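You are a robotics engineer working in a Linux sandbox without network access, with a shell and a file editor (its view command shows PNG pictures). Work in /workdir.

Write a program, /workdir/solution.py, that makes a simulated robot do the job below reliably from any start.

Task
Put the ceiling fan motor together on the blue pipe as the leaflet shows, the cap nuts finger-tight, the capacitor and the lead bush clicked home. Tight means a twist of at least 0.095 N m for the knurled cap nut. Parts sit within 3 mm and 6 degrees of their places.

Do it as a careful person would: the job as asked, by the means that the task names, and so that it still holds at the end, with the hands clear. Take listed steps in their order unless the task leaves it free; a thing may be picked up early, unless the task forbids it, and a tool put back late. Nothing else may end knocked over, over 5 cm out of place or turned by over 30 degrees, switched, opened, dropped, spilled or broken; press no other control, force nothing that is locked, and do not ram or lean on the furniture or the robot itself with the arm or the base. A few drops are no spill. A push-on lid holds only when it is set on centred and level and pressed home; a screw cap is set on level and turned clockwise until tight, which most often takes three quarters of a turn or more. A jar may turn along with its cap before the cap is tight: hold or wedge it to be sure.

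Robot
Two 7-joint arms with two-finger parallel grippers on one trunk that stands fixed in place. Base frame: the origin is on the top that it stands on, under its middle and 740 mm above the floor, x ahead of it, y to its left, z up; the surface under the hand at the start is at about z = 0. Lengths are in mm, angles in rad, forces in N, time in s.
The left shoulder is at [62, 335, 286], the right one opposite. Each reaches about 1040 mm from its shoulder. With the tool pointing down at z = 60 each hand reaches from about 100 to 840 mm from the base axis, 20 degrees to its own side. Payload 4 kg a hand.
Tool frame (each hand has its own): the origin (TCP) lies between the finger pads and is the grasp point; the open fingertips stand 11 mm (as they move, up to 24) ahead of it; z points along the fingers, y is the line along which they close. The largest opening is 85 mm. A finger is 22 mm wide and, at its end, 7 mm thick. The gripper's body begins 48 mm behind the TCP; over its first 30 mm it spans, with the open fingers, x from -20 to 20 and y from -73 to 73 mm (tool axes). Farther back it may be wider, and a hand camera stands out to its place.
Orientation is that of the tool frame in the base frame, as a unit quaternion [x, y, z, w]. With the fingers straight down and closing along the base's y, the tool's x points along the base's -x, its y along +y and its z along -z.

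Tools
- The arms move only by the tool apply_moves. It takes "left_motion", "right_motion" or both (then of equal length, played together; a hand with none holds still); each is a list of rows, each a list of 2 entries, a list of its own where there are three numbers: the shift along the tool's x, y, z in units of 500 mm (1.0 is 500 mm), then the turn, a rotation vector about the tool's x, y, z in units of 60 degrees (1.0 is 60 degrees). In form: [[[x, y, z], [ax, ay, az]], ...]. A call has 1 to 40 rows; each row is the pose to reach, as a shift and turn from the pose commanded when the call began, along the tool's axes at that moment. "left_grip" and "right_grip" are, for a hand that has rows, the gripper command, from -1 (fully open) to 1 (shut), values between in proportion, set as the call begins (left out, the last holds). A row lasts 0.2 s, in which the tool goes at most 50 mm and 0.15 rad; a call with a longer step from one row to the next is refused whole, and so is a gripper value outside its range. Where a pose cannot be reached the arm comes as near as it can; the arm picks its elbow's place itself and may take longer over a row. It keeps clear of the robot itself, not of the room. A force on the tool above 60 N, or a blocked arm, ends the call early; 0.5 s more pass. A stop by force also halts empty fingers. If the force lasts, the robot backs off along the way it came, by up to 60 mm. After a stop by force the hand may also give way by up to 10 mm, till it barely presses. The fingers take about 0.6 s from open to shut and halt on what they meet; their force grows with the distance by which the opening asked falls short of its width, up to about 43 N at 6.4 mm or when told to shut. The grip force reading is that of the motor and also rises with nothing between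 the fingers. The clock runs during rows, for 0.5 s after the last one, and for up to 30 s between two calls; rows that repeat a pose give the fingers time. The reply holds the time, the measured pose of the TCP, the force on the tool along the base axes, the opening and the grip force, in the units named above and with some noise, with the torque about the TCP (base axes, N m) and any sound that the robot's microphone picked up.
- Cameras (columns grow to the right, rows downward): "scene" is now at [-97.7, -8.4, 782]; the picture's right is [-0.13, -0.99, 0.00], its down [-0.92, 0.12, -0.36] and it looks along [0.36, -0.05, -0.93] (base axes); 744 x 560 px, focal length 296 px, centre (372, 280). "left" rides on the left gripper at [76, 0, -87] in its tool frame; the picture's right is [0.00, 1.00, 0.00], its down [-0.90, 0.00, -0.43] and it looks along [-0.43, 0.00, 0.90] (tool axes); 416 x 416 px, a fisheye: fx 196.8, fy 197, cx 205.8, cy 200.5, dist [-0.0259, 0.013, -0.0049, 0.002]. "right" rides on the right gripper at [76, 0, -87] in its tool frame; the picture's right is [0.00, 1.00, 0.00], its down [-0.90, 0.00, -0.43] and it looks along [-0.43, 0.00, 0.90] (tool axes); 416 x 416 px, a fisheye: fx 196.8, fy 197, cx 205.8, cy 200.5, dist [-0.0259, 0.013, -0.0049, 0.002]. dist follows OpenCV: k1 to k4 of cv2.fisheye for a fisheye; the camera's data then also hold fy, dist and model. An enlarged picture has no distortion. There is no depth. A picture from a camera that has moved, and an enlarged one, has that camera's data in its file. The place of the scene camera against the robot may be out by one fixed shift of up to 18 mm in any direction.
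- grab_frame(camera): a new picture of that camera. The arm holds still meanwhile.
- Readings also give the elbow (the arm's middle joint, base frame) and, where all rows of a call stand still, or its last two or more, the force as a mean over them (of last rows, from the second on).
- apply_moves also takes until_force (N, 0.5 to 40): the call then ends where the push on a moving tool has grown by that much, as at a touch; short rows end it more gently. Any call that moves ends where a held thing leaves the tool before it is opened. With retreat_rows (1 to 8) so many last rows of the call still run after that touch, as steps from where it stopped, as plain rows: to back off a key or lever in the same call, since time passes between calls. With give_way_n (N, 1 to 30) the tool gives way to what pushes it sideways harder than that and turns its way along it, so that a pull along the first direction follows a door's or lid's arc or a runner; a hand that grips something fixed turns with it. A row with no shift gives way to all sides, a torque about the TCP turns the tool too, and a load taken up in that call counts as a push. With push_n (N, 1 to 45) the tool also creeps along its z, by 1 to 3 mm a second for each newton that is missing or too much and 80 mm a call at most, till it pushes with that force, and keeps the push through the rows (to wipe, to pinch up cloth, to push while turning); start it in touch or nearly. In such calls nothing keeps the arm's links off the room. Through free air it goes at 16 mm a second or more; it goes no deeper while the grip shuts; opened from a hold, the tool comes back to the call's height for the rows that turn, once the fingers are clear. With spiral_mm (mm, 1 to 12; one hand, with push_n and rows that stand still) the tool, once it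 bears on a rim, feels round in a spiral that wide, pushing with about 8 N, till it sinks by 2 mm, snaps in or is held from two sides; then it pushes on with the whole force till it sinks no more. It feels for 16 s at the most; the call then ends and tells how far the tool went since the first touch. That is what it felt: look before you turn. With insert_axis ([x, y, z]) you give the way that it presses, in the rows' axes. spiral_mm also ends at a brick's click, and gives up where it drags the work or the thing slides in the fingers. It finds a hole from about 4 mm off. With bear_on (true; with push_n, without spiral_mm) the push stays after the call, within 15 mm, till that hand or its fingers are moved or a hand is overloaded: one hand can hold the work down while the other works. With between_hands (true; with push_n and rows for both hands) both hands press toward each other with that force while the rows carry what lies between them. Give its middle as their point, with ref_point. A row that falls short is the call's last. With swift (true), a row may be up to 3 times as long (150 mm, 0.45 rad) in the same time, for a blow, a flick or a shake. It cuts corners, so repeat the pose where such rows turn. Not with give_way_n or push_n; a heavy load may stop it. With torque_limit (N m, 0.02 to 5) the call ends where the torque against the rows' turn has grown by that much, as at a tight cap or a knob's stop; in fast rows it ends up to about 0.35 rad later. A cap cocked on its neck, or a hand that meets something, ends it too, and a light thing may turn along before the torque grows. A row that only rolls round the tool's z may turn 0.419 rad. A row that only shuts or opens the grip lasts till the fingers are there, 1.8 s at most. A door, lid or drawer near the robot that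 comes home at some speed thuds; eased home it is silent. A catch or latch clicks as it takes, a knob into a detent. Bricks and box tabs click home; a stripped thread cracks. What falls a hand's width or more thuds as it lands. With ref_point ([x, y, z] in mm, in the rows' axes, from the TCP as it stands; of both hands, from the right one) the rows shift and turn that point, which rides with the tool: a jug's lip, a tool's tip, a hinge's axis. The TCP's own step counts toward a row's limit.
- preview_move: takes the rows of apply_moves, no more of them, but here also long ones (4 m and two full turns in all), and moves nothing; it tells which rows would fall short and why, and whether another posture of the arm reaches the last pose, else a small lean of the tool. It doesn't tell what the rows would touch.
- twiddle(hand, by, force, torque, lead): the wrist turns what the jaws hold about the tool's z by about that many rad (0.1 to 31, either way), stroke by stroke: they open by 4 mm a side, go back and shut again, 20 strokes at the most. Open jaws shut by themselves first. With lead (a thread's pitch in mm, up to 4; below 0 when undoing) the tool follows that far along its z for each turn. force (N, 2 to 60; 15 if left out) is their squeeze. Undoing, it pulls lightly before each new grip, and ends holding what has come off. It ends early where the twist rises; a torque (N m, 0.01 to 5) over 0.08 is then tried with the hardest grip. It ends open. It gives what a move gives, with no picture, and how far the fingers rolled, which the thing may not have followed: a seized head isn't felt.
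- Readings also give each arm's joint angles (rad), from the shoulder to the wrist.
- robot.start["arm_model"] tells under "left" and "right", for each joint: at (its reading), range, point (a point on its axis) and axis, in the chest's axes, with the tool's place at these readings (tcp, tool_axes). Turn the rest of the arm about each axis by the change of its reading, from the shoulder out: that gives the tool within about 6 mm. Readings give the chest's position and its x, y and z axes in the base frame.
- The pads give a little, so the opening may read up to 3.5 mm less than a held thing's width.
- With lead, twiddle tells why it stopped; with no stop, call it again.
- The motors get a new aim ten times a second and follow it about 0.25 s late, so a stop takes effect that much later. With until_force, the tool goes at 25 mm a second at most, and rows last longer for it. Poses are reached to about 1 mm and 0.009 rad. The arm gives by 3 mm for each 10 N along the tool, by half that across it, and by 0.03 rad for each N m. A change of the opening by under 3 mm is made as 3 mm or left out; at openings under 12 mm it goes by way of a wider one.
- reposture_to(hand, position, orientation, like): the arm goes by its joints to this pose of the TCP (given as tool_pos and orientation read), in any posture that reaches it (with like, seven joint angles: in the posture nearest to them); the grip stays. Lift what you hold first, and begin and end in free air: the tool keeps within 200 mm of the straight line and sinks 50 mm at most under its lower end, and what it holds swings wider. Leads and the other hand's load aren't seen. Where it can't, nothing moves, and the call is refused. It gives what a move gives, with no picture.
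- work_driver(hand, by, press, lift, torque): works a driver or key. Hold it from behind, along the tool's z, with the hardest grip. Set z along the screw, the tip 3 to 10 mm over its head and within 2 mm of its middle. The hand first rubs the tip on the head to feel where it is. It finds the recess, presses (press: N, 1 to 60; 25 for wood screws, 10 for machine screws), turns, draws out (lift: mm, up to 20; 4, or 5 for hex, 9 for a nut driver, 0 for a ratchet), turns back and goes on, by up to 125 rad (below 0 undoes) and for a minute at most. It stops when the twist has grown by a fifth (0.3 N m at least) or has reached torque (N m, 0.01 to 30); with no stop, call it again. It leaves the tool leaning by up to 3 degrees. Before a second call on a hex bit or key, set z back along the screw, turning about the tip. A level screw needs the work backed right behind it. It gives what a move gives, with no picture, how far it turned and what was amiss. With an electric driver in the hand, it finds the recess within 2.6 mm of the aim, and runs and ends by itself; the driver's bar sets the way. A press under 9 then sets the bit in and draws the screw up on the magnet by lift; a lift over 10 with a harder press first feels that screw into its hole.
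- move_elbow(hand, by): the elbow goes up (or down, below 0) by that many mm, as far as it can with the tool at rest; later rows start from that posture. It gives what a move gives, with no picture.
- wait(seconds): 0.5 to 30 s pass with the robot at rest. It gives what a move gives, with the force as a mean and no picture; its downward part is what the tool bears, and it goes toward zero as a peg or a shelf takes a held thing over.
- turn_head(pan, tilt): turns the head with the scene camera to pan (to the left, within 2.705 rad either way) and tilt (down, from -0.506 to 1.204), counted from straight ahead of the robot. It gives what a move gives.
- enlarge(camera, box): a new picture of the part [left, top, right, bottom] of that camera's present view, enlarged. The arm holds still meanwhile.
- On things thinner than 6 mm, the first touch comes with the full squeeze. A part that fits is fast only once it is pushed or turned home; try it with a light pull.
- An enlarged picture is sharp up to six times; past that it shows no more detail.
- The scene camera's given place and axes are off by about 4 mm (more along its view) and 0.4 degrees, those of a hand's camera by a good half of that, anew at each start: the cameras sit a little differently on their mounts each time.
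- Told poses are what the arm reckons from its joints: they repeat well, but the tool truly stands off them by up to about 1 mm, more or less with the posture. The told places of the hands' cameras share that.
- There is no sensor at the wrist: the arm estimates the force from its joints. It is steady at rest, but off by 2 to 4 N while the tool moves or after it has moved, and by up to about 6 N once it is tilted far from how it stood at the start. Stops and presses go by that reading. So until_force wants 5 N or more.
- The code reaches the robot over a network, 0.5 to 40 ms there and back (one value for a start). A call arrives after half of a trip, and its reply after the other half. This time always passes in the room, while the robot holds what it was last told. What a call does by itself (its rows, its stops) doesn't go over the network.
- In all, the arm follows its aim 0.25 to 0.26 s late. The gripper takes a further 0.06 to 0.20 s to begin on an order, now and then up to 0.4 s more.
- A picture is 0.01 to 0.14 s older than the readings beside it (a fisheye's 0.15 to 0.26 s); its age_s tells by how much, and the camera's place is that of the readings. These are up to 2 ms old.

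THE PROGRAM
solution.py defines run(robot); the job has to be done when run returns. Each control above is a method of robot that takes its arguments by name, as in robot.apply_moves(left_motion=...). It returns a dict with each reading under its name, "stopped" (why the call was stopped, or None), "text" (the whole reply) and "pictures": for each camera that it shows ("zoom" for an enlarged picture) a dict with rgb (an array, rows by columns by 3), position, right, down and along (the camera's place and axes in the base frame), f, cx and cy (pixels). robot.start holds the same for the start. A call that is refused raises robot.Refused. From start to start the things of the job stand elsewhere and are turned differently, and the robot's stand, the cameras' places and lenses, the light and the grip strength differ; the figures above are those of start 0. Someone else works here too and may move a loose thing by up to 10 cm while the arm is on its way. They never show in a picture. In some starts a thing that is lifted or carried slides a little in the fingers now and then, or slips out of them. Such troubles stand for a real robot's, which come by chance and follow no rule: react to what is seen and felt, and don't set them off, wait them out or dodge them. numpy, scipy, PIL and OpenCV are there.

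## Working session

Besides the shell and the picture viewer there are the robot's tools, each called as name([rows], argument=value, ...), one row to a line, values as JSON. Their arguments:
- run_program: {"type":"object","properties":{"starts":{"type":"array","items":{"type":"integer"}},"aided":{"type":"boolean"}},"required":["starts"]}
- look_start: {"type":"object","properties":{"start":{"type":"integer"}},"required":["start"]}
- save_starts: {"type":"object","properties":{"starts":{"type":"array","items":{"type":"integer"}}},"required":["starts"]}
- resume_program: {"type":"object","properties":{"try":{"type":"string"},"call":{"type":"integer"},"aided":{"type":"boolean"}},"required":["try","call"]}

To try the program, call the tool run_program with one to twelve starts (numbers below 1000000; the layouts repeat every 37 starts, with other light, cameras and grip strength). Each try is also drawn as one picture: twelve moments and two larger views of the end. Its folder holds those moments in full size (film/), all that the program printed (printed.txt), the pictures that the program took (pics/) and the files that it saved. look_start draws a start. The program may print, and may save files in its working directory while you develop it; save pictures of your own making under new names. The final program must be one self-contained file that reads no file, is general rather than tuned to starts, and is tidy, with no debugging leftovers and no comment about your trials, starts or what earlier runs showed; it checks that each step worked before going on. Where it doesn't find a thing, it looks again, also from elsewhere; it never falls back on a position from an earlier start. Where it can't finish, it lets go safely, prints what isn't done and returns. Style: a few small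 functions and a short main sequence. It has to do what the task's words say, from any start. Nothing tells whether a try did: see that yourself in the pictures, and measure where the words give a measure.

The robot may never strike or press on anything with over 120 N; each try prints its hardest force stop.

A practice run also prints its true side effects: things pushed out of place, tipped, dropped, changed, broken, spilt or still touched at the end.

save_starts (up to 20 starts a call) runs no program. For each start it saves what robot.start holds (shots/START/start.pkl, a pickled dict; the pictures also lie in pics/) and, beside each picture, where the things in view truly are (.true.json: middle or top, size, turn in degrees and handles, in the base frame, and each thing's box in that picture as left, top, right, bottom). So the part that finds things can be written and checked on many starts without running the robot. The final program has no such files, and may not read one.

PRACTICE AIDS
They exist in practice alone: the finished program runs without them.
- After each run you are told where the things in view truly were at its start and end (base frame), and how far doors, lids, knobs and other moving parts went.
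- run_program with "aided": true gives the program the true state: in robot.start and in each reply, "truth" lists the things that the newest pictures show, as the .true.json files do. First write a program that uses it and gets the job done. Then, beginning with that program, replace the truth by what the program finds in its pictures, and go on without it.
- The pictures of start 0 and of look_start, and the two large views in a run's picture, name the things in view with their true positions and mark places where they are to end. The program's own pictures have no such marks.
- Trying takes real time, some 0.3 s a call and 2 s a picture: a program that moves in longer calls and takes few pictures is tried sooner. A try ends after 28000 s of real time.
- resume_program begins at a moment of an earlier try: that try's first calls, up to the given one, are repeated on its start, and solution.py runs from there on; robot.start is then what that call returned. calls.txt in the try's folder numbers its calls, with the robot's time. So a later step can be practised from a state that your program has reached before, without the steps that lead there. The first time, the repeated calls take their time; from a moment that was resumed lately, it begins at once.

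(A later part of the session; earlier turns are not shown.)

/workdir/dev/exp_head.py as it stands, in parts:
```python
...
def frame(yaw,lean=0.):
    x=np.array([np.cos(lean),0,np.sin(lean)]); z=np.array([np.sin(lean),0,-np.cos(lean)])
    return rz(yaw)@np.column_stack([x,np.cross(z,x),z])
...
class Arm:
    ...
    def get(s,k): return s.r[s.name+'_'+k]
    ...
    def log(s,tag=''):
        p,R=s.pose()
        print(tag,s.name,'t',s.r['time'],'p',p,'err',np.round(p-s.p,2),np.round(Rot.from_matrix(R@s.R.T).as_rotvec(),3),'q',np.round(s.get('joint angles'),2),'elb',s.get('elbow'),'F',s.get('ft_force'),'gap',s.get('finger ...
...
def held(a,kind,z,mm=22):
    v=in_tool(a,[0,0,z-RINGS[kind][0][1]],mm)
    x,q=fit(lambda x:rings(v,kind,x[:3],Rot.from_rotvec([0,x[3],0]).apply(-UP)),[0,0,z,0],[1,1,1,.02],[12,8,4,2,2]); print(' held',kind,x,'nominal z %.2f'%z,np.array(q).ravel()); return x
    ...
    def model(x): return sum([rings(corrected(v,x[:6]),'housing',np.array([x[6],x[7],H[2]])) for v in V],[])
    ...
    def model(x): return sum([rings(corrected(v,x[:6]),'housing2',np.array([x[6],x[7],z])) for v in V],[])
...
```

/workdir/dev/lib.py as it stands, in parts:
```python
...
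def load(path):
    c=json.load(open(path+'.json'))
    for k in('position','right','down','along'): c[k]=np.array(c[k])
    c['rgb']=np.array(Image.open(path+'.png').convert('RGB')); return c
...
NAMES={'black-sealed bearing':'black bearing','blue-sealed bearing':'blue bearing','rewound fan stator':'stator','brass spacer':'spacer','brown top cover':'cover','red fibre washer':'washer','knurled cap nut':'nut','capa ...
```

View /tmp/m.png

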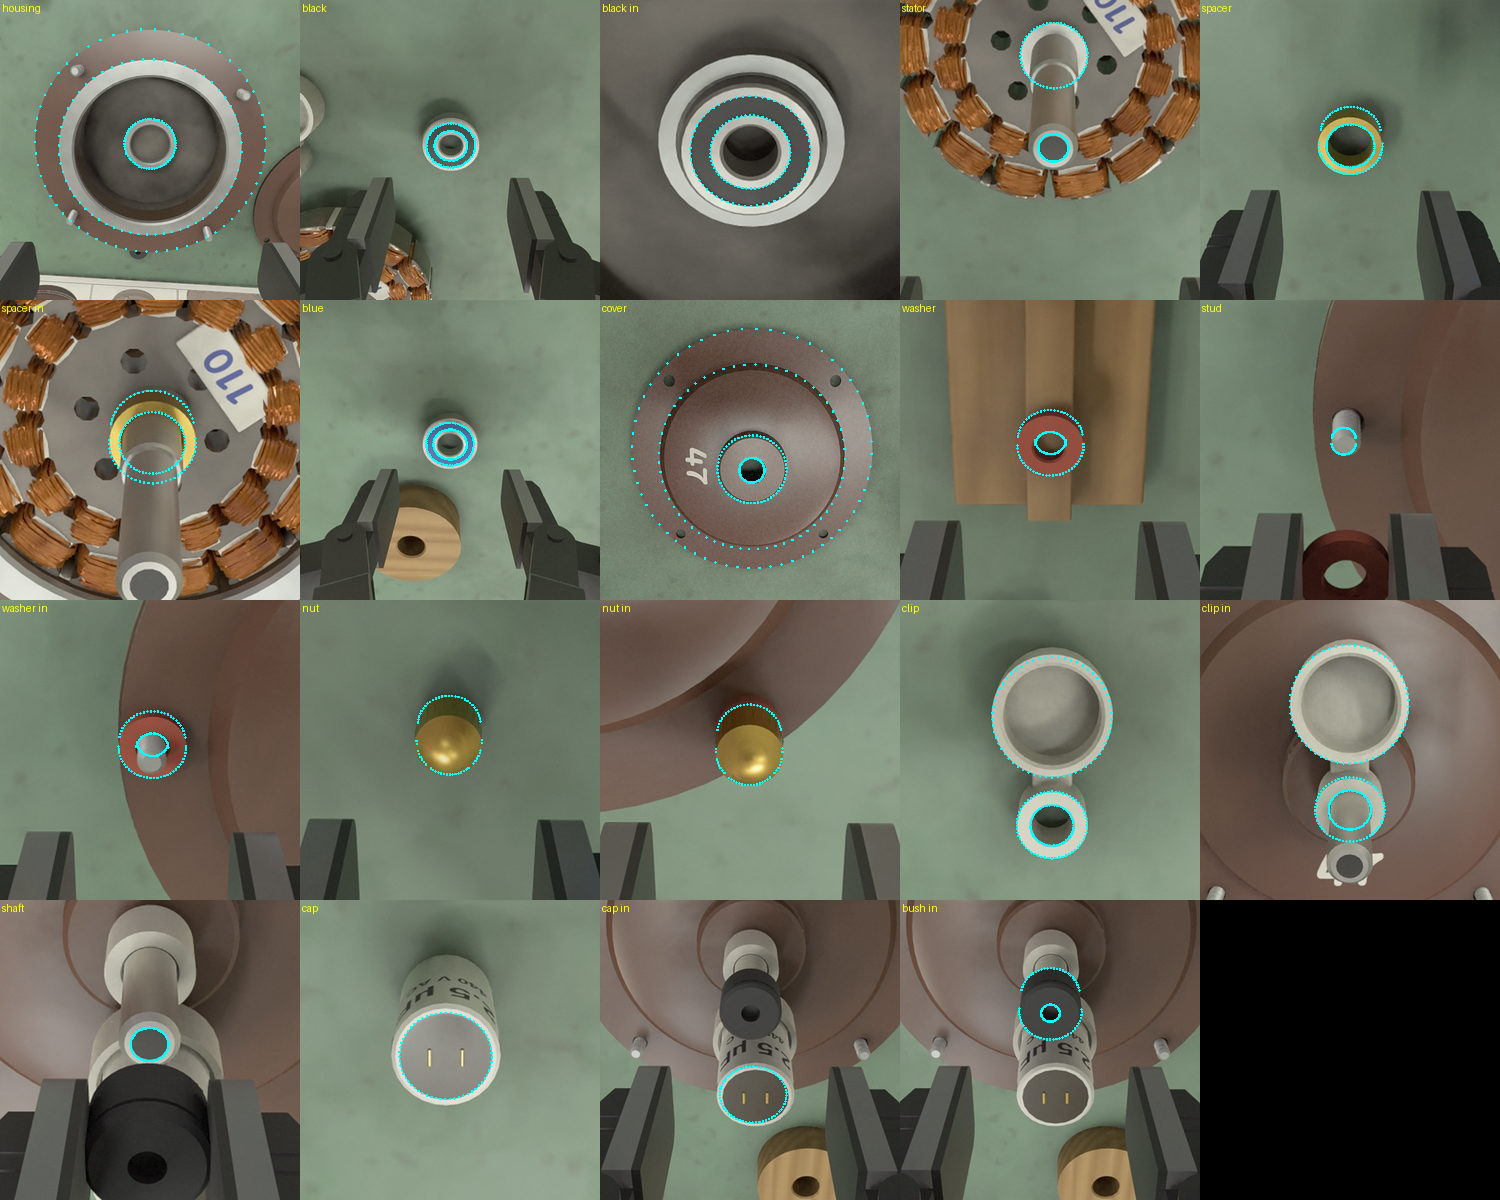

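```bash
cd /workdir; cat > src/a_geometry.py <<'E'
"""Puts the ceiling fan motor together on the blue pipe, in the order of its leaflet.

Lengths are in mm and angles in rad. A pose is a 4 x 4 matrix in the base frame. The pose
of a part has its origin in the middle of the part's foot and its z along the part's axis.
"""
from dataclasses import dataclass
from itertools import product

import cv2
import numpy as np
from numpy.linalg import inv
from scipy.ndimage import gaussian_filter1d
from scipy.spatial.transform import Rotation

UP = np.array([0., 0., 1.])
FULL_TURN = tuple(np.arange(24) * np.pi / 12)


class Failed(Exception):
    """A move or a step did not work."""


# ---------------------------------------------------------------- poses

def shift(x=0., y=0., z=0.):
    return np.array([[1, 0, 0, x], [0, 1, 0, y], [0, 0, 1, z], [0, 0, 0, 1.]])


def turn(x=0., y=0., z=0.):
    pose = np.eye(4)
    pose[:3, :3] = cv2.Rodrigues(np.array([x, y, z], float))[0]
    return pose


def at(pose):
    return pose[:3, 3]


def spin(pose):
    return Rotation.from_matrix(pose[:3, :3]).as_rotvec()


def heading(pose):
    return np.arctan2(pose[1, 0], pose[0, 0])


def carry(pose, points):
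    return np.asarray(points) @ pose[:3, :3].T + at(pose)


def length(vectors):
    return np.linalg.norm(vectors, axis=-1)


def unit(vectors):
    return vectors / length(vectors)[..., None]


def apart(a, b):
    """Distance between two poses, seen from above."""
    return length(at(a)[:2] - at(b)[:2])


def alike(a, b, distance, angle):
    return length(at(a) - at(b)) < distance and np.trace(a[:3, :3].T @ b[:3, :3]) > 1 + 2 * np.cos(angle)


def at_height(pose, z):
    return shift(z=z - pose[2, 3]) @ pose


def pointing(yaw, lean=0.):
    """Fingers down with the hand camera towards yaw; a positive lean raises the camera."""
    return turn(z=yaw) @ turn(y=-lean) @ np.diag([1., -1, -1, 1])


def ring(radius, x=0., count=16):
    angles = np.arange(count) * 2 * np.pi / count
    return np.column_stack([x + radius * np.cos(angles), radius * np.sin(angles)])


def disc(radius):
    return np.vstack([ring(radius, count=10), ring(radius / 2, count=5)])


def patch(xs, ys):
    return np.array(list(product(xs, ys)), float)


def raised(points, z):
    return np.column_stack([points, np.full(len(points), z)])


E
cat > src/b_parts.py <<'E'
# ---------------------------------------------------------------- the things on the table

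@dataclass
class Kind:
    """What a thing looks like, what room it takes and how it is held."""
    solids: tuple             # upright tubes: x, inner radius, outer radius, bottom, top
    level: float              # height of the marks
    marks: tuple              # (colour, points seen from above), the first round; '-red' is any but red
    yaws: tuple = (0.,)       # headings that look different
    edges: tuple = ()
    width: float = 0.         # between the pads
    grip: float = 2.          # height of the fingertips over the foot
    sides: tuple = FULL_TURN  # where the hand camera may be
    lean: float = .55         # how far the hand may lean against the axis while fitting it

    @property
    def radius(self):
        return max(abs(x) + outer for x, _, outer, _, _ in self.solids)


def rod(radius, top, x=0., bottom=0.):
    return x, -1e3, radius, bottom, top


def edge(contrast, *profile, xy=(0, 0)):
    """The outline of a turned shape, a profile of (radius, height); a radius below 0 is a hole's."""
    return np.array(contrast), np.array(profile, float), np.array([*xy, 0.])


LIGHT, RED, BRASS, BLUE, STEEL = np.array([[.6, .6, .6], [.8, -.8, 0], [.4, .4, -.8], [-.6, 0, .6], [0, .5, .8]])
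STUDS = 53.4 * np.array([(1, 1), (-1, -1), (1, -1), (-1, 1)])
STUD_ENDS = tuple(edge(STEEL, (2.4, 97.5), (3, 96.9), (3, 90), xy=xy) for xy in STUDS)
SHAFT_END = edge(-LIGHT, (3.4, 163)),
CUP = 31.5
HALF_TURN = tuple(np.arange(36) * np.pi / 36)

LEAFLET = Kind(
    (rod(100, 0),), 10, yaws=tuple(np.radians(a + b) for a in range(0, 360, 90) for b in range(-15, 16, 3)),
    marks=(('neutral', disc(8)), ('neutral', patch((-6, 4), range(-195, 196, 15))),
           ('table', patch((-22,), range(-195, 196, 15))), ('table', patch((-10, 0), (-240, 240)))))
KINDS = {
    'housing': Kind(
        ((0, 56.5, 69, 0, 83), (0, 56.5, 83, 70, 83), (0, 73, 78, 83, 98), rod(69, 44)), 83,
        marks=(('brown', ring(75, count=32)), ('grey', ring(61, count=32)), ('-brown', ring(92))),
        edges=(edge(RED, (83, 83)), edge(-RED, (66.2, 83)), edge(LIGHT, (21.05, 50)))),
    'cover': Kind(
        (rod(83, 3.6), rod(63, 11), rod(23, 24)), 3, width=45, grip=13,
        marks=(('brown', np.vstack([ring(79, count=32), ring(32)])), ('-brown', ring(88, count=32))),
        edges=(edge(RED, (83, 0), (83, 3.5)), edge(LIGHT, (22.5, 24)),
               *(edge(-RED, (-3.6, 0), (-3.6, 3.5), xy=xy) for xy in STUDS))),
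    'stator': Kind(
        (rod(56, 60), rod(35, 122)), 36, width=12, grip=86,
        marks=(('warm', np.vstack([ring(46, count=32), ring(31)])), ('-warm', disc(18)), ('-copper', ring(66))),
        edges=(edge(-LIGHT, (3.4, 118)), edge(LIGHT, (11.15, 37)))),
    'rail': Kind(
        tuple(rod(24, 11, x) for x in range(-60, 61, 30)), 6, yaws=HALF_TURN,
        marks=(('warm', disc(10)), ('warm', patch(range(-72, 73, 12), (-16, 16))),
               ('-warm', patch(range(-72, 73, 12), (-29, 29))), ('-warm', patch((-90, 90), (-10, 0, 10))))),
    'rest': Kind(
        (rod(35, 25),), 25,
        marks=(('wood', np.vstack([ring(28), ring(18)])), ('table', ring(48)))),
    'clip': Kind(
        (rod(11, 16), rod(17, 16, CUP)), 16, yaws=tuple(np.arange(48) * np.pi / 24), width=21, grip=3,
        marks=(('white', ring(8.5)), ('white', ring(15, CUP)), ('-white', disc(3)),
               ('-white', np.vstack([ring(15)[3:-2], ring(21, CUP)[np.r_[-5:6]]]))),
        edges=(edge(LIGHT, (10.5, 16)), edge(-LIGHT, (6.3, 16)), edge(LIGHT, (16.7, 16), xy=(CUP, 0))),
        sides=tuple(np.radians((-20, 0, 20, 160, 180, 200)))),
    'capacitor': Kind(
        (rod(13.5, 48),), 48, width=27, grip=26, lean=.1,
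        marks=(('white', ring(12.5)), ('neutral', disc(9)), ('-white', disc(9)), ('-neutral', ring(19)),
               ('table', ring(40))),
        edges=(edge(-LIGHT, (11.4, 48)),)),
    'lying capacitor': Kind(
        tuple(rod(15, 27, x) for x in (-13, 0, 13)), 17, yaws=HALF_TURN, width=27, grip=4, sides=(0, np.pi),
        marks=(('grey', disc(9)), ('white', patch(range(-20, 21, 5), (-4, 4))),
               ('grey', patch(range(-20, 21, 5), (-9, 9))), ('table', patch(range(-20, 21, 5), (-19, 19))),
               ('-white', patch((-29, 29), (-8, 0, 8))))),
    'blue bearing': Kind(
        (rod(17.5, 11),), 11, width=35,
        marks=(('blue', ring(12.5)), ('-blue', ring(20)), ('-blue', disc(5))),
        edges=(edge(-BLUE, (10.4, 11)), edge(BLUE, (14.7, 11)))),
    'black bearing': Kind(
        (rod(16, 10),), 10, width=32, grip=4,
        marks=(('dark', ring(11)), ('grey', ring(14.6)), ('-dark', ring(7.4)), ('-dark', ring(23))),
        edges=(edge(LIGHT, (8.8, 10)), edge(-LIGHT, (13.2, 10)))),
    'spacer': Kind(
        (rod(11, 9),), 9, width=22,
        marks=(('brass', ring(9.6)), ('-brass', ring(20)), ('-brass', disc(4))),
        edges=(edge(BRASS, (11, 0), (11, 9)), edge(-LIGHT, (8.2, 9)))),
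    'bush': Kind(
        (rod(10, 14),), 7, width=20, grip=3, lean=.1,
        marks=(('dark', disc(8)), ('-dark', ring(18)), ('-neutral', ring(21))),
        edges=(edge(-LIGHT, (10, 0), (10, 13), (9, 14)), edge(-LIGHT, (3, 14)))),
    'nut': Kind(
        (rod(7, 15),), 7, width=13.5, lean=.1,
        marks=(('brass', disc(5)), ('-brass', ring(14))),
        edges=(edge(BRASS, (6.9, 0), (6.9, 8), (6.7, 10), (5.9, 12.2), (4.5, 13.8), (2.4, 14.8), (0, 15)),)),
    'washer': Kind(
        (rod(7, 3),), 18, width=14, grip=-1.5, sides=(0, np.pi), lean=.8,
        marks=(('red', ring(5.2)), ('-red', ring(11))),
        edges=(edge(RED, (7.1, 0), (7.1, 3)), edge(-RED, (-3.3, 0), (-3.3, 3)))),
}


@dataclass(eq=False)
class Thing:
    name: str
    pose: np.ndarray
    score: float = 1.

    @property
    def kind(self):
        return KINDS[self.name]

    def solids(self):
        """Its tubes on the table: x, y, inner radius, outer radius, bottom, top."""
        tubes = np.array(self.kind.solids, float)
        middles = carry(self.pose, np.column_stack([tubes[:, 0], 0 * tubes[:, 0], tubes[:, 3:].mean(1)]))
        return np.column_stack([middles[:, :2], tubes[:, 1:3], tubes[:, 3:] + self.pose[2, 3]])

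    def rims(self):
        """Points round its lowest tube and its foot."""
        return carry(self.pose, np.vstack([raised(ring(self.kind.radius), self.kind.level), np.zeros(3)]))


E
cat > src/c_vision.py <<'E'
# ---------------------------------------------------------------- seeing

def project(view, points):
    rays = np.asarray(points, float) - view['position']
    x, y, z = rays @ view['right'], rays @ view['down'], rays @ view['along']
    scale = 1 / np.maximum(z, 1e-3)
    if view.get('model') == 'fisheye':
        angle = np.arctan2(np.hypot(x, y), z)
        scale = angle * np.polyval([*view['dist'][::-1], 1], angle ** 2) / (np.hypot(x, y) + 1e-9)
    return np.stack([view['cx'] + view['f'] * x * scale, view['cy'] + view['f'] * y * scale], -1)


def carried_view(pose, view):
    axes = {name: pose[:3, :3] @ view[name] for name in ('right', 'down', 'along')}
    return dict(view, position=carry(pose, view['position']), **axes)


def corrected(view, error):
    """The view with its camera shifted and turned by six numbers, in the camera's own axes."""
    axes = np.array([view['right'], view['down'], view['along']])
    right, down, along = turn(*error[3:])[:3, :3] @ axes
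    return dict(view, position=view['position'] + error[:3] @ axes, right=right, down=down, along=along)


def colours_at(view, pixels):
    """Logarithms of red, green and blue at a two-dimensional array of pixels; nan off the picture."""
    pixels = np.clip(pixels - .5, -9, 9999).astype(np.float32)
    return cv2.remap(np.log(view['rgb'].astype(np.float32) + 4), pixels[..., 0], pixels[..., 1],
                     cv2.INTER_LINEAR, borderValue=(np.nan,) * 3)


HUES = {'table': [(-.2, -.24), (-.13, -.33)], 'neutral': [(0, -.08), (-.05, .08)], 'brown': [(.33, -.19)],
        'wood': [(.27, -.52)], 'brass': [(.22, -.95), (0, -.7), (.05, -1.1)], 'copper': [(.58, -.75)],
        'red': [(.74, -.27)], 'blue': [(-.3, .45)], 'pipe': [(-.75, .2)]}


def sort_colours(image):
    """A mask for each colour; hue and brightness are judged against the green of the table."""
    seen = ~np.isnan(image).any(-1)
    image = np.nan_to_num(image)
    hue = image[..., ::2] - image[..., 1:2]
    green = seen & (length(hue - HUES['table'][0]) < .12)
    if green.sum() > 500:
        hue += HUES['table'][0] - np.median(hue[green], 0) + (.02, 0)
    nearest = np.argmin([np.min([length((hue - h) * (1, .6)) for h in hues], 0) for hues in HUES.values()], 0)
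    masks = {name: seen & (nearest == i) for i, name in enumerate(HUES)}
    table = masks['table'].astype(np.float32)
    total, weight = (cv2.blur(cv2.blur(x, (61, 61)), (61, 61)) for x in (image[..., 1] * table, table))
    usual = (image[..., 1] * table).sum() / (table.sum() + 1)
    bright = image[..., 1] - (total + .01 * usual) / (weight + .01)
    masks['dark'] = (masks['neutral'] | masks['table']) & (bright < -.45)
    masks['table'] &= abs(bright) < .45
    masks['grey'] = masks['neutral'] & (bright > -.35)
    masks['white'] = masks['neutral'] & (bright > .3)
    masks['warm'] = masks['copper'] | masks['brown'] | masks['wood'] | masks['red']
    return {name: cv2.GaussianBlur(mask.astype(np.float32), (0, 0), .7) for name, mask in masks.items()}


class Plan:
    """The table seen from straight above, a pixel to the millimetre, sorted into colours."""
    LEVEL = 10.

    def __init__(self, views, low, high):
        self.eye, self.low = views[0]['position'], np.round(low)
        self.xy = np.stack(np.meshgrid(*map(np.arange, self.low, high), indexing='ij'), -1)
        points = np.dstack([self.xy, np.full(self.xy.shape[:2], self.LEVEL)])
        image = np.full(points.shape, np.nan, np.float32)
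        for view in views:
            image = np.where(np.isnan(image), colours_at(view, project(view, points)), image)
        for border in image[0], image[-1], image[:, 0], image[:, -1]:
            border[:] = np.nan
        self.masks = sort_colours(image)

    def share(self, colour, points):
        """How much of each set of points (on the last but one axis) has this colour."""
        mask = self.masks[colour.lstrip('-')]
        index = np.clip(np.round(points - self.low).astype(int), 0, np.array(mask.shape) - 1)
        share = mask[index[..., 0], index[..., 1]].mean(-1)
        return 1 - share if colour[0] == '-' else share

    def slide(self, xy, level, new_level):
        """Where the line of sight through xy at one height is at another."""
        return self.eye[:2] + (xy - self.eye[:2]) * (self.eye[2] - new_level) / (self.eye[2] - level)

    def table(self):
        """The lowest and highest x and y of the table top."""
        _, labels, stats, _ = cv2.connectedComponentsWithStats((cv2.blur(self.masks['table'], (9, 9)) > .7).astype(np.uint8))
        points = self.xy[labels == 1 + np.argmax(stats[1:, cv2.CC_STAT_AREA])]
        return self.slide(np.percentile(points, (.2, 99.8), axis=0), self.LEVEL, 0)

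    def find(self, kind, least=.5):
        """(score, pose) of the places that show the marks of this kind, the best first."""
        scale = (self.eye[2] - self.LEVEL) / (self.eye[2] - kind.level)
        (colour, points), step = kind.marks[0], 1 + int(kind.radius // 50)
        size = int(2 * abs(points).max()) + 5
        near = cv2.blur(self.masks[colour], (size, size)) > .06
        near &= cv2.blur(self.masks['table'], (size + 80, size + 80)) > .1
        spots, found = self.xy[::step, ::step][near[::step, ::step]], []
        first = self.share(colour, spots[:, None] + points * scale)
        for yaw in kind.yaws:
            xy, score = spots[first > least], first[first > least]
            for colour, points in kind.marks[1:]:
                score = score * self.share(colour, xy[:, None] + points @ turn(z=yaw)[:2, :2].T * scale)
                xy, score = xy[score > least], score[score > least]
            found.append(np.column_stack([score, xy, np.full(len(xy), yaw)]))
        found, results = np.vstack(found), []
        while len(found):
            best = found[np.argmax(found[:, 0])]
            same = length(found[:, 1:3] - best[1:3]) < 2 * kind.radius
            top = found[same & (found[:, 0] > .93 * best[0]) & (abs(found[:, 3] - best[3]) < .3)].mean(0)
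            results.append((best[0], shift(*self.slide(top[1:3], self.LEVEL, kind.level)) @ turn(z=top[3])))
            found = found[~same]
        return results


def likeliest(views, poses, contrast, inside, outside):
    """Of many poses of a thing, the one at which its points inside stand out most from those outside."""
    poses = np.array(poses)

    def shade(view, points):
        placed = points @ poses[:, :3, :3].transpose(0, 2, 1) + poses[:, None, :3, 3]
        return (colours_at(view, project(view, placed)) @ contrast).mean(1)

    return poses[np.argmax(np.nan_to_num(np.min([shade(v, inside) - shade(v, outside) for v in views], 0), nan=-9))]


def turned_to_studs(views, pose, contrast, height):
    """The pose turned by up to 45 degrees, so that the places of the studs show this contrast."""
    inside, outside = (raised((STUDS[:, None] + points).reshape(-1, 2), height) for points in (disc(2), ring(5.5)))
    return likeliest(views, [pose @ turn(z=yaw) for yaw in np.arange(-.79, .79, .008)], contrast, inside, outside)


def tilted_stator(views, pose):
    """The stator's pose from two views: first the middle of its windings, then the end of its shaft."""
    places = [shift(*x) @ pose for x in product(range(-24, 25, 2), range(-24, 25, 2), range(-6, 28, 3))]
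    windings, others = (raised(np.vstack([ring(r, count=24) for r in radii]), 36) for radii in ((31, 43, 49), (21, 62)))
    middle = likeliest(views, places, RED, windings, others) @ shift(z=36)
    tilts = [middle @ turn(x, y) for x, y in product(np.arange(-.54, .55, .015), repeat=2)]
    poses = [tilt @ shift(z=z - 36) for tilt in tilts for z in (-5, -2.5, 0, 2.5, 5)]
    return likeliest(views, poses, -LIGHT, raised(disc(2.5), 118), raised(ring(4.3), 118))


POINTS = 60


def outline(view, pose, edges):
    """Points of these edges as the view sees them, with their tangents and contrasts."""
    out = raised(ring(1, count=POINTS), 0) @ pose[:3, :3].T
    along, points = np.cross(pose[:3, 2], out), []
    for _, profile, middle in edges:
        radius, height = profile.T
        stack = carry(pose, middle) + abs(radius)[:, None, None] * out + height[:, None, None] * pose[:3, 2]
        across = np.cross(along, view['position'] - stack.mean(0))
        points.append(stack[np.argmax((stack * across).sum(-1) * np.sign(radius[0]), 0), np.arange(POINTS)])
    return np.vstack(points), np.tile(along, (len(edges), 1)), np.repeat([e[0] for e in edges], POINTS, 0)


def find_edges(view, pose, edges, reach):
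    """Where the picture shows each outline point, within reach mm: pixels, normals, found or not.

    The normals are scaled to the error that is expected: a pixel or 0.2 mm."""
    points, tangents, contrasts = outline(view, pose, edges)
    pixels, scale = project(view, points), view['f'] / length(points.mean(0) - view['position'])
    along = unit(project(view, points + .1 * tangents) - pixels)
    normals, span = along[:, ::-1] * (-1, 1), max(2, reach * scale)
    steps = np.arange(-span - 2, span + 2.1, .5)
    lines = pixels[:, None] + normals[:, None] * steps[:, None]
    profile = np.mean([colours_at(view, lines + k * along[:, None]) for k in (-1.5, 0, 1.5)], 0)
    fall = -np.nan_to_num(gaussian_filter1d((profile * contrasts[:, None]).sum(-1), 2, axis=1, order=1))
    peak = 4 + np.argmax(fall[:, 4:-4], 1)
    before, top, after = (fall[np.arange(len(peak)), peak + k] for k in (-1, 0, 1))
    offset = steps[peak] + np.clip(.25 * (before - after) / np.minimum(before - 2 * top + after, -1e-9), -.5, .5)
    found = (top >= before) & (top >= after) & (top > .015)
    return pixels + normals * offset[:, None], normals / max(1, .2 * scale), found


def fit(model, spread, reach):
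    """Fits model(x), a list of (view, pose, edges), to the pictures; x is expected within spread of 0.

    Each edge may also look a little too wide or narrow. Returns x and the share of the outline confirmed."""
    spread, x = np.array(spread, float), np.zeros(len(spread))
    for span in reach * np.array([1, .7, .4, .2, .15, .15]):
        pixels, normals, found = map(np.concatenate, zip(*(find_edges(*m, span) for m in model(x * spread))))

        def miss(x):
            drawn = np.vstack([project(m[0], outline(*m)[0]) for m in model(x * spread)])
            return ((drawn - pixels) * normals).sum(1)

        left, widths = miss(x), .7 * np.repeat(np.eye(len(found) // POINTS), POINTS, 0)
        slopes = np.column_stack([(miss(x + 1e-3 * d) - left) / 1e-3 for d in np.eye(len(x))] + [widths])
        prior, step = np.pad(x, (0, widths.shape[1])), np.zeros(slopes.shape[1])
        for scale in np.geomspace(2 * max(np.median(abs(left)), 1), 1, 8):
            weight = .2 * found / (1 + ((left + slopes @ step) / scale) ** 2) ** 2
            step = np.linalg.solve(slopes.T @ (weight[:, None] * slopes) + np.eye(len(step)), -slopes.T @ (weight * left) - prior)
        x = x + step[:len(x)]
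    return x * spread, np.mean(found & (abs(left + slopes @ step) < 1))


def refine(views, pose, edges, spread, reach=3.):
    """The pose, shifted and turned in its own axes until its edges lie on those in the views, and how well."""
    def moved(x):
        return pose @ shift(*x[:3]) @ turn(*x[3:])

    x, quality = fit(lambda x: [(view, moved(x), edges) for view in views], spread, reach)
    return moved(x), quality


E
cat > /tmp/t.py <<'E'
exec(open('/workdir/dev/lib.py').read())
from multiprocessing import Pool
def go(s):
    d=pickle.load(open(f'/workdir/runs/015_start{s}/data.pkl','rb')); t0=time.time()
    plan=Plan(d['tiles']+[d['cam']],(-200,-750),(1000,800)); t1=time.time(); out=[str(plan.table().round().ravel())]
    for name,kind in {'leaflet':LEAFLET,**KINDS}.items():
        T=[np.array(t['centre'][:2]) for t in d['truth'] if NAMES.get(t['name'])==name]; r=plan.find(kind,.35)
        hit=[any(length(at(p)[:2]-t)<32 for t in T) for _,p in r]
        out.append(f"{name[:5]} {len(T)}:"+','.join('%d%s'%(100*sc,'' if h else '(%d,%d%s)'%(*at(p)[:2],',%d'%np.degrees(heading(p)) if len(kind.yaws)>1 else '')) for (sc,p),h in zip(r[:len(T)+2],hit)))
    return ' '.join([str(s),'%.1f %.1f'%(t1-t0,time.time()-t1),' | '.join(out)])
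for l in Pool(4).map(go,(0,1,3,4,5,6,7,9,12,13,16,17)): print(l)
E
nproc; python3 /tmp/t.py
```

```text
2
0 4.0 40.7 [ -86. -626.  743.  595.] | leafl 0:90(498,-90,0),48(-98,-340,-179) | housi 0:98(335,-12) | cover 1:99,35(545,-254) | stato 1:78,43(485,-190),37(359,0) | rail 0:99(172,129,69),44(345,204,114) | rest 0:63(148,81),60(179,170) | clip 1:93,37(213,-590,95),37(489,25,-82) | capac 0: | lying 1:94,50(231,-58,0),44(43,286,147) | blue  1:97 | black 1:88 | space 1:76 | bush 1:99,64(118,-60),53(327,-313) | nut 3:95,94,72(736,-347),68(329,-418),59(316,-407) | washe 4:99,99,99,99
1 4.0 40.0 [ -45. -510.  777.  705.] | leafl 0:95(565,113,-2),48(-59,392,180) | housi 0:96(374,94) | cover 1:97,38(614,-29) | stato 1:77,61(317,322),48(558,0) | rail 0:99(293,324,91),46(383,-116,33) | rest 0:72(402,-79),65(287,266) | clip 1:92,38(-60,-186,-97),35(539,-84,-150) | capac 0: | lying 1:53,49(34,294,154),41(-61,-266,90) | blue  1:95 | black 1:78 | space 1:72 | bush 1:99,67(513,-351),65(312,-134) | nut 4:93,91,90,86,42(195,-39),42(181,-38) | washe 4:99,99,99,99
3 4.0 39.3 [ -40. -622.  783.  593.] | leafl 0:99(575,-54,0),46(494,598,88) | housi 0:97(380,-12) | cover 1:97,37(633,-214) | stato 1:82,46(402,92),45(570,-155) | rail 0:100(249,226,111),45(607,-99,18) | rest 0:99(414,-206),65(227,269) | clip 1:90,40(-59,-244,-97),35(570,61,-82) | capac 0: | lying 1:87,47(-56,50,87),39(-61,-325,84) | blue  1:91 | black 1:83 | space 1:76 | bush 1:99,69(184,-275),64(433,-283) | nut 4:96,92,89,85,74(532,-322),66(515,-316) | washe 4:99,99,99,99
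4 4.0 38.4 [ -37. -570.  791.  652.] | leafl 0:97(584,80,0),44(-52,350,-179) | housi 0:98(386,44) | cover 1:97,39(640,-60) | stato 1:81,47(580,-21),46(422,160) | rail 0:99(254,281,79),45(617,37,29) | rest 0:99(422,-152),68(233,225) | clip 1:87 | capac 0: | lying 1:60,48(41,295,157),42(-54,-301,91) | blue  1:97 | black 1:86 | space 1:87 | bush 1:68(236,-117),52(558,-274),43(97,-20) | nut 3:95,91,90,65(415,-225),64(433,-231) | washe 4:99,99,99,99
5 3.1 37.7 [ -85. -474.  748.  756.] | leafl 0:98(519,99,-3),48(-86,-25,-179) | housi 0:99(341,137) | cover 1:99,37(566,-40) | stato 1:85,54(274,330),48(507,-4) | rail 0:95(236,369,98),46(341,-74,130) | rest 0:99(359,-86),66(237,311) | clip 1:82,35(696,-96,-52) | capac 0: | lying 1:85,44(46,292,148),37(589,312,26) | blue  1:99 | black 0: | space 1:86 | bush 1:99,54(207,-45),50(207,-66) | nut 4:99,98,96,95,71(756,-118),70(467,-114) | washe 4:99,99,99,99
6 3.6 37.9 [ -89. -654.  736.  559.] | leafl 0:99(527,-63,3),45(-103,310,179) | housi 0:96(329,-43) | cover 1:99,36(586,-204) | stato 1:88,45(524,-158),37(362,-17) | rail 0:99(169,127,76),44(493,322,157) | rest 0:99(367,-237),65(151,76) | clip 1:90,37(209,-555,97),35(519,58,-82) | capac 0: | lying 1:94,41(38,301,154),38(531,-240,96) | blue  1:80 | black 1:83 | space 1: | bush 1:99,62(150,-289),61(189,-212) | nut 4:97,93,87,83 | washe 4:99,99,99,99
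7 4.0 33.0 [ -40. -521.  784.  697.] | leafl 0:99(583,87,0),49(200,443,173) | housi 0:96(381,88) | cover 1:97,38(640,-36) | stato 1:88,47(578,-14),38(418,197) | rail 0:99(268,344,74),44(482,277,22) | rest 0:99(414,-108),67(247,286) | clip 1:91 | capac 0: | lying 1:89,47(-60,-273,90),45(37,292,157) | blue  1:96 | black 1:85 | space 1:88 | bush 1:99,66(252,-188),66(498,-12) | nut 4:94,90,89,88,69(433,-239),62(416,-232) | washe 4:99,99,99,99
9 4.2 33.0 [ -40. -516.  791.  707.] | leafl 0:99(584,123,-3),48(199,458,173) | housi 0:98(383,99) | cover 1:95,39(635,-13) | stato 1:55,47(574,12),45(313,336) | rail 0:99(292,308,105),53(457,-99,170) | rest 0:64(411,-90),63(296,252) | clip 1:73 | capac 0: | lying 1:88,38(651,328,28),37(38,306,155) | blue  1:98 | black 1: | space 0:36(439,199) | bush 1:99,72(445,-41),68(465,-121) | nut 4:95,93,91,80 | washe 4:99,99,99,99
12 3.4 35.5 [ -40. -531.  791.  695.] | leafl 0:98(582,100,0),46(-51,339,178) | housi 0:99(384,81) | cover 1:95,40(638,-31) | stato 1:84,48(584,-3),44(483,182) | rail 0:99(214,296,107),44(418,260,106) | rest 0:99(417,-114),65(220,241) | clip 1:74,38(-59,-195,-97) | capac 0: | lying 1:54,45(41,288,151),39(641,315,29) | blue  1:96 | black 1:87 | space 1:79 | bush 1:99,64(377,-245),53(503,-170) | nut 3:92,90,81,72(434,-281),63(417,-272) | washe 4:99,99,99,99
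13 2.0 36.6 [-153. -517.  666.  697.] | leafl 0:98(459,41,2),48(-164,399,-179) | housi 0:94(268,90) | cover 1:97,36(525,-118) | stato 1:88,56(208,293),46(357,191) | rail 0:91(169,330,100),41(373,298,108) | rest 0:100(304,-105),66(169,284) | clip 1:86,37(-189,-407,48) | capac 0: | lying 1:91,44(-168,-385,89),44(-168,-240,92) | blue  1:97 | black 1:82 | space 1:84 | bush 1:99,70(211,-31),45(76,-22) | nut 4:96,96,94,66(345,-184),59(329,-177) | washe 4:99,99,99
16 3.6 29.6 [ -74. -454. 1012.  377.] | leafl 0:91(552,-254,-90),50(751,-265,-96) | housi 0:92(539,-44) | cover 1:83 | stato 1:79,53(689,-1),46(642,-144) | rail 0:100(750,50,1),48(818,-120,92) | rest 0:99(336,-86),64(685,56) | clip 1:97 | capac 0: | lying 1:93,44(563,-164,173),43(328,384,0) | blue  1:95 | black 1:90 | space 1:84 | bush 1:99,77(526,-124),64(235,117) | nut 3:94,92,91,65(478,-4),64(460,-4) | washe 3:99,99,99,35(807,50)
17 3.5 33.7 [-103. -472.  729.  758.] | leafl 0:99(520,144,0),49(-104,4,-179) | housi 0:81(321,144) | cover 1:79,39(577,-5) | stato 1:87,55(285,253),45(521,38) | rail 0:100(230,311,99),44(553,96,42) | rest 0:100(358,-53),67(232,253) | clip 1:84 | capac 0: | lying 1:98,48(29,299,152),40(516,-42,94) | blue  1:96 | black 1:89 | space 1:91 | bush 1:99,55(216,175),43(80,-16) | nut 4:82,66(443,13),63(425,13),36(434,23) | washe 4:99,99,99,99
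```

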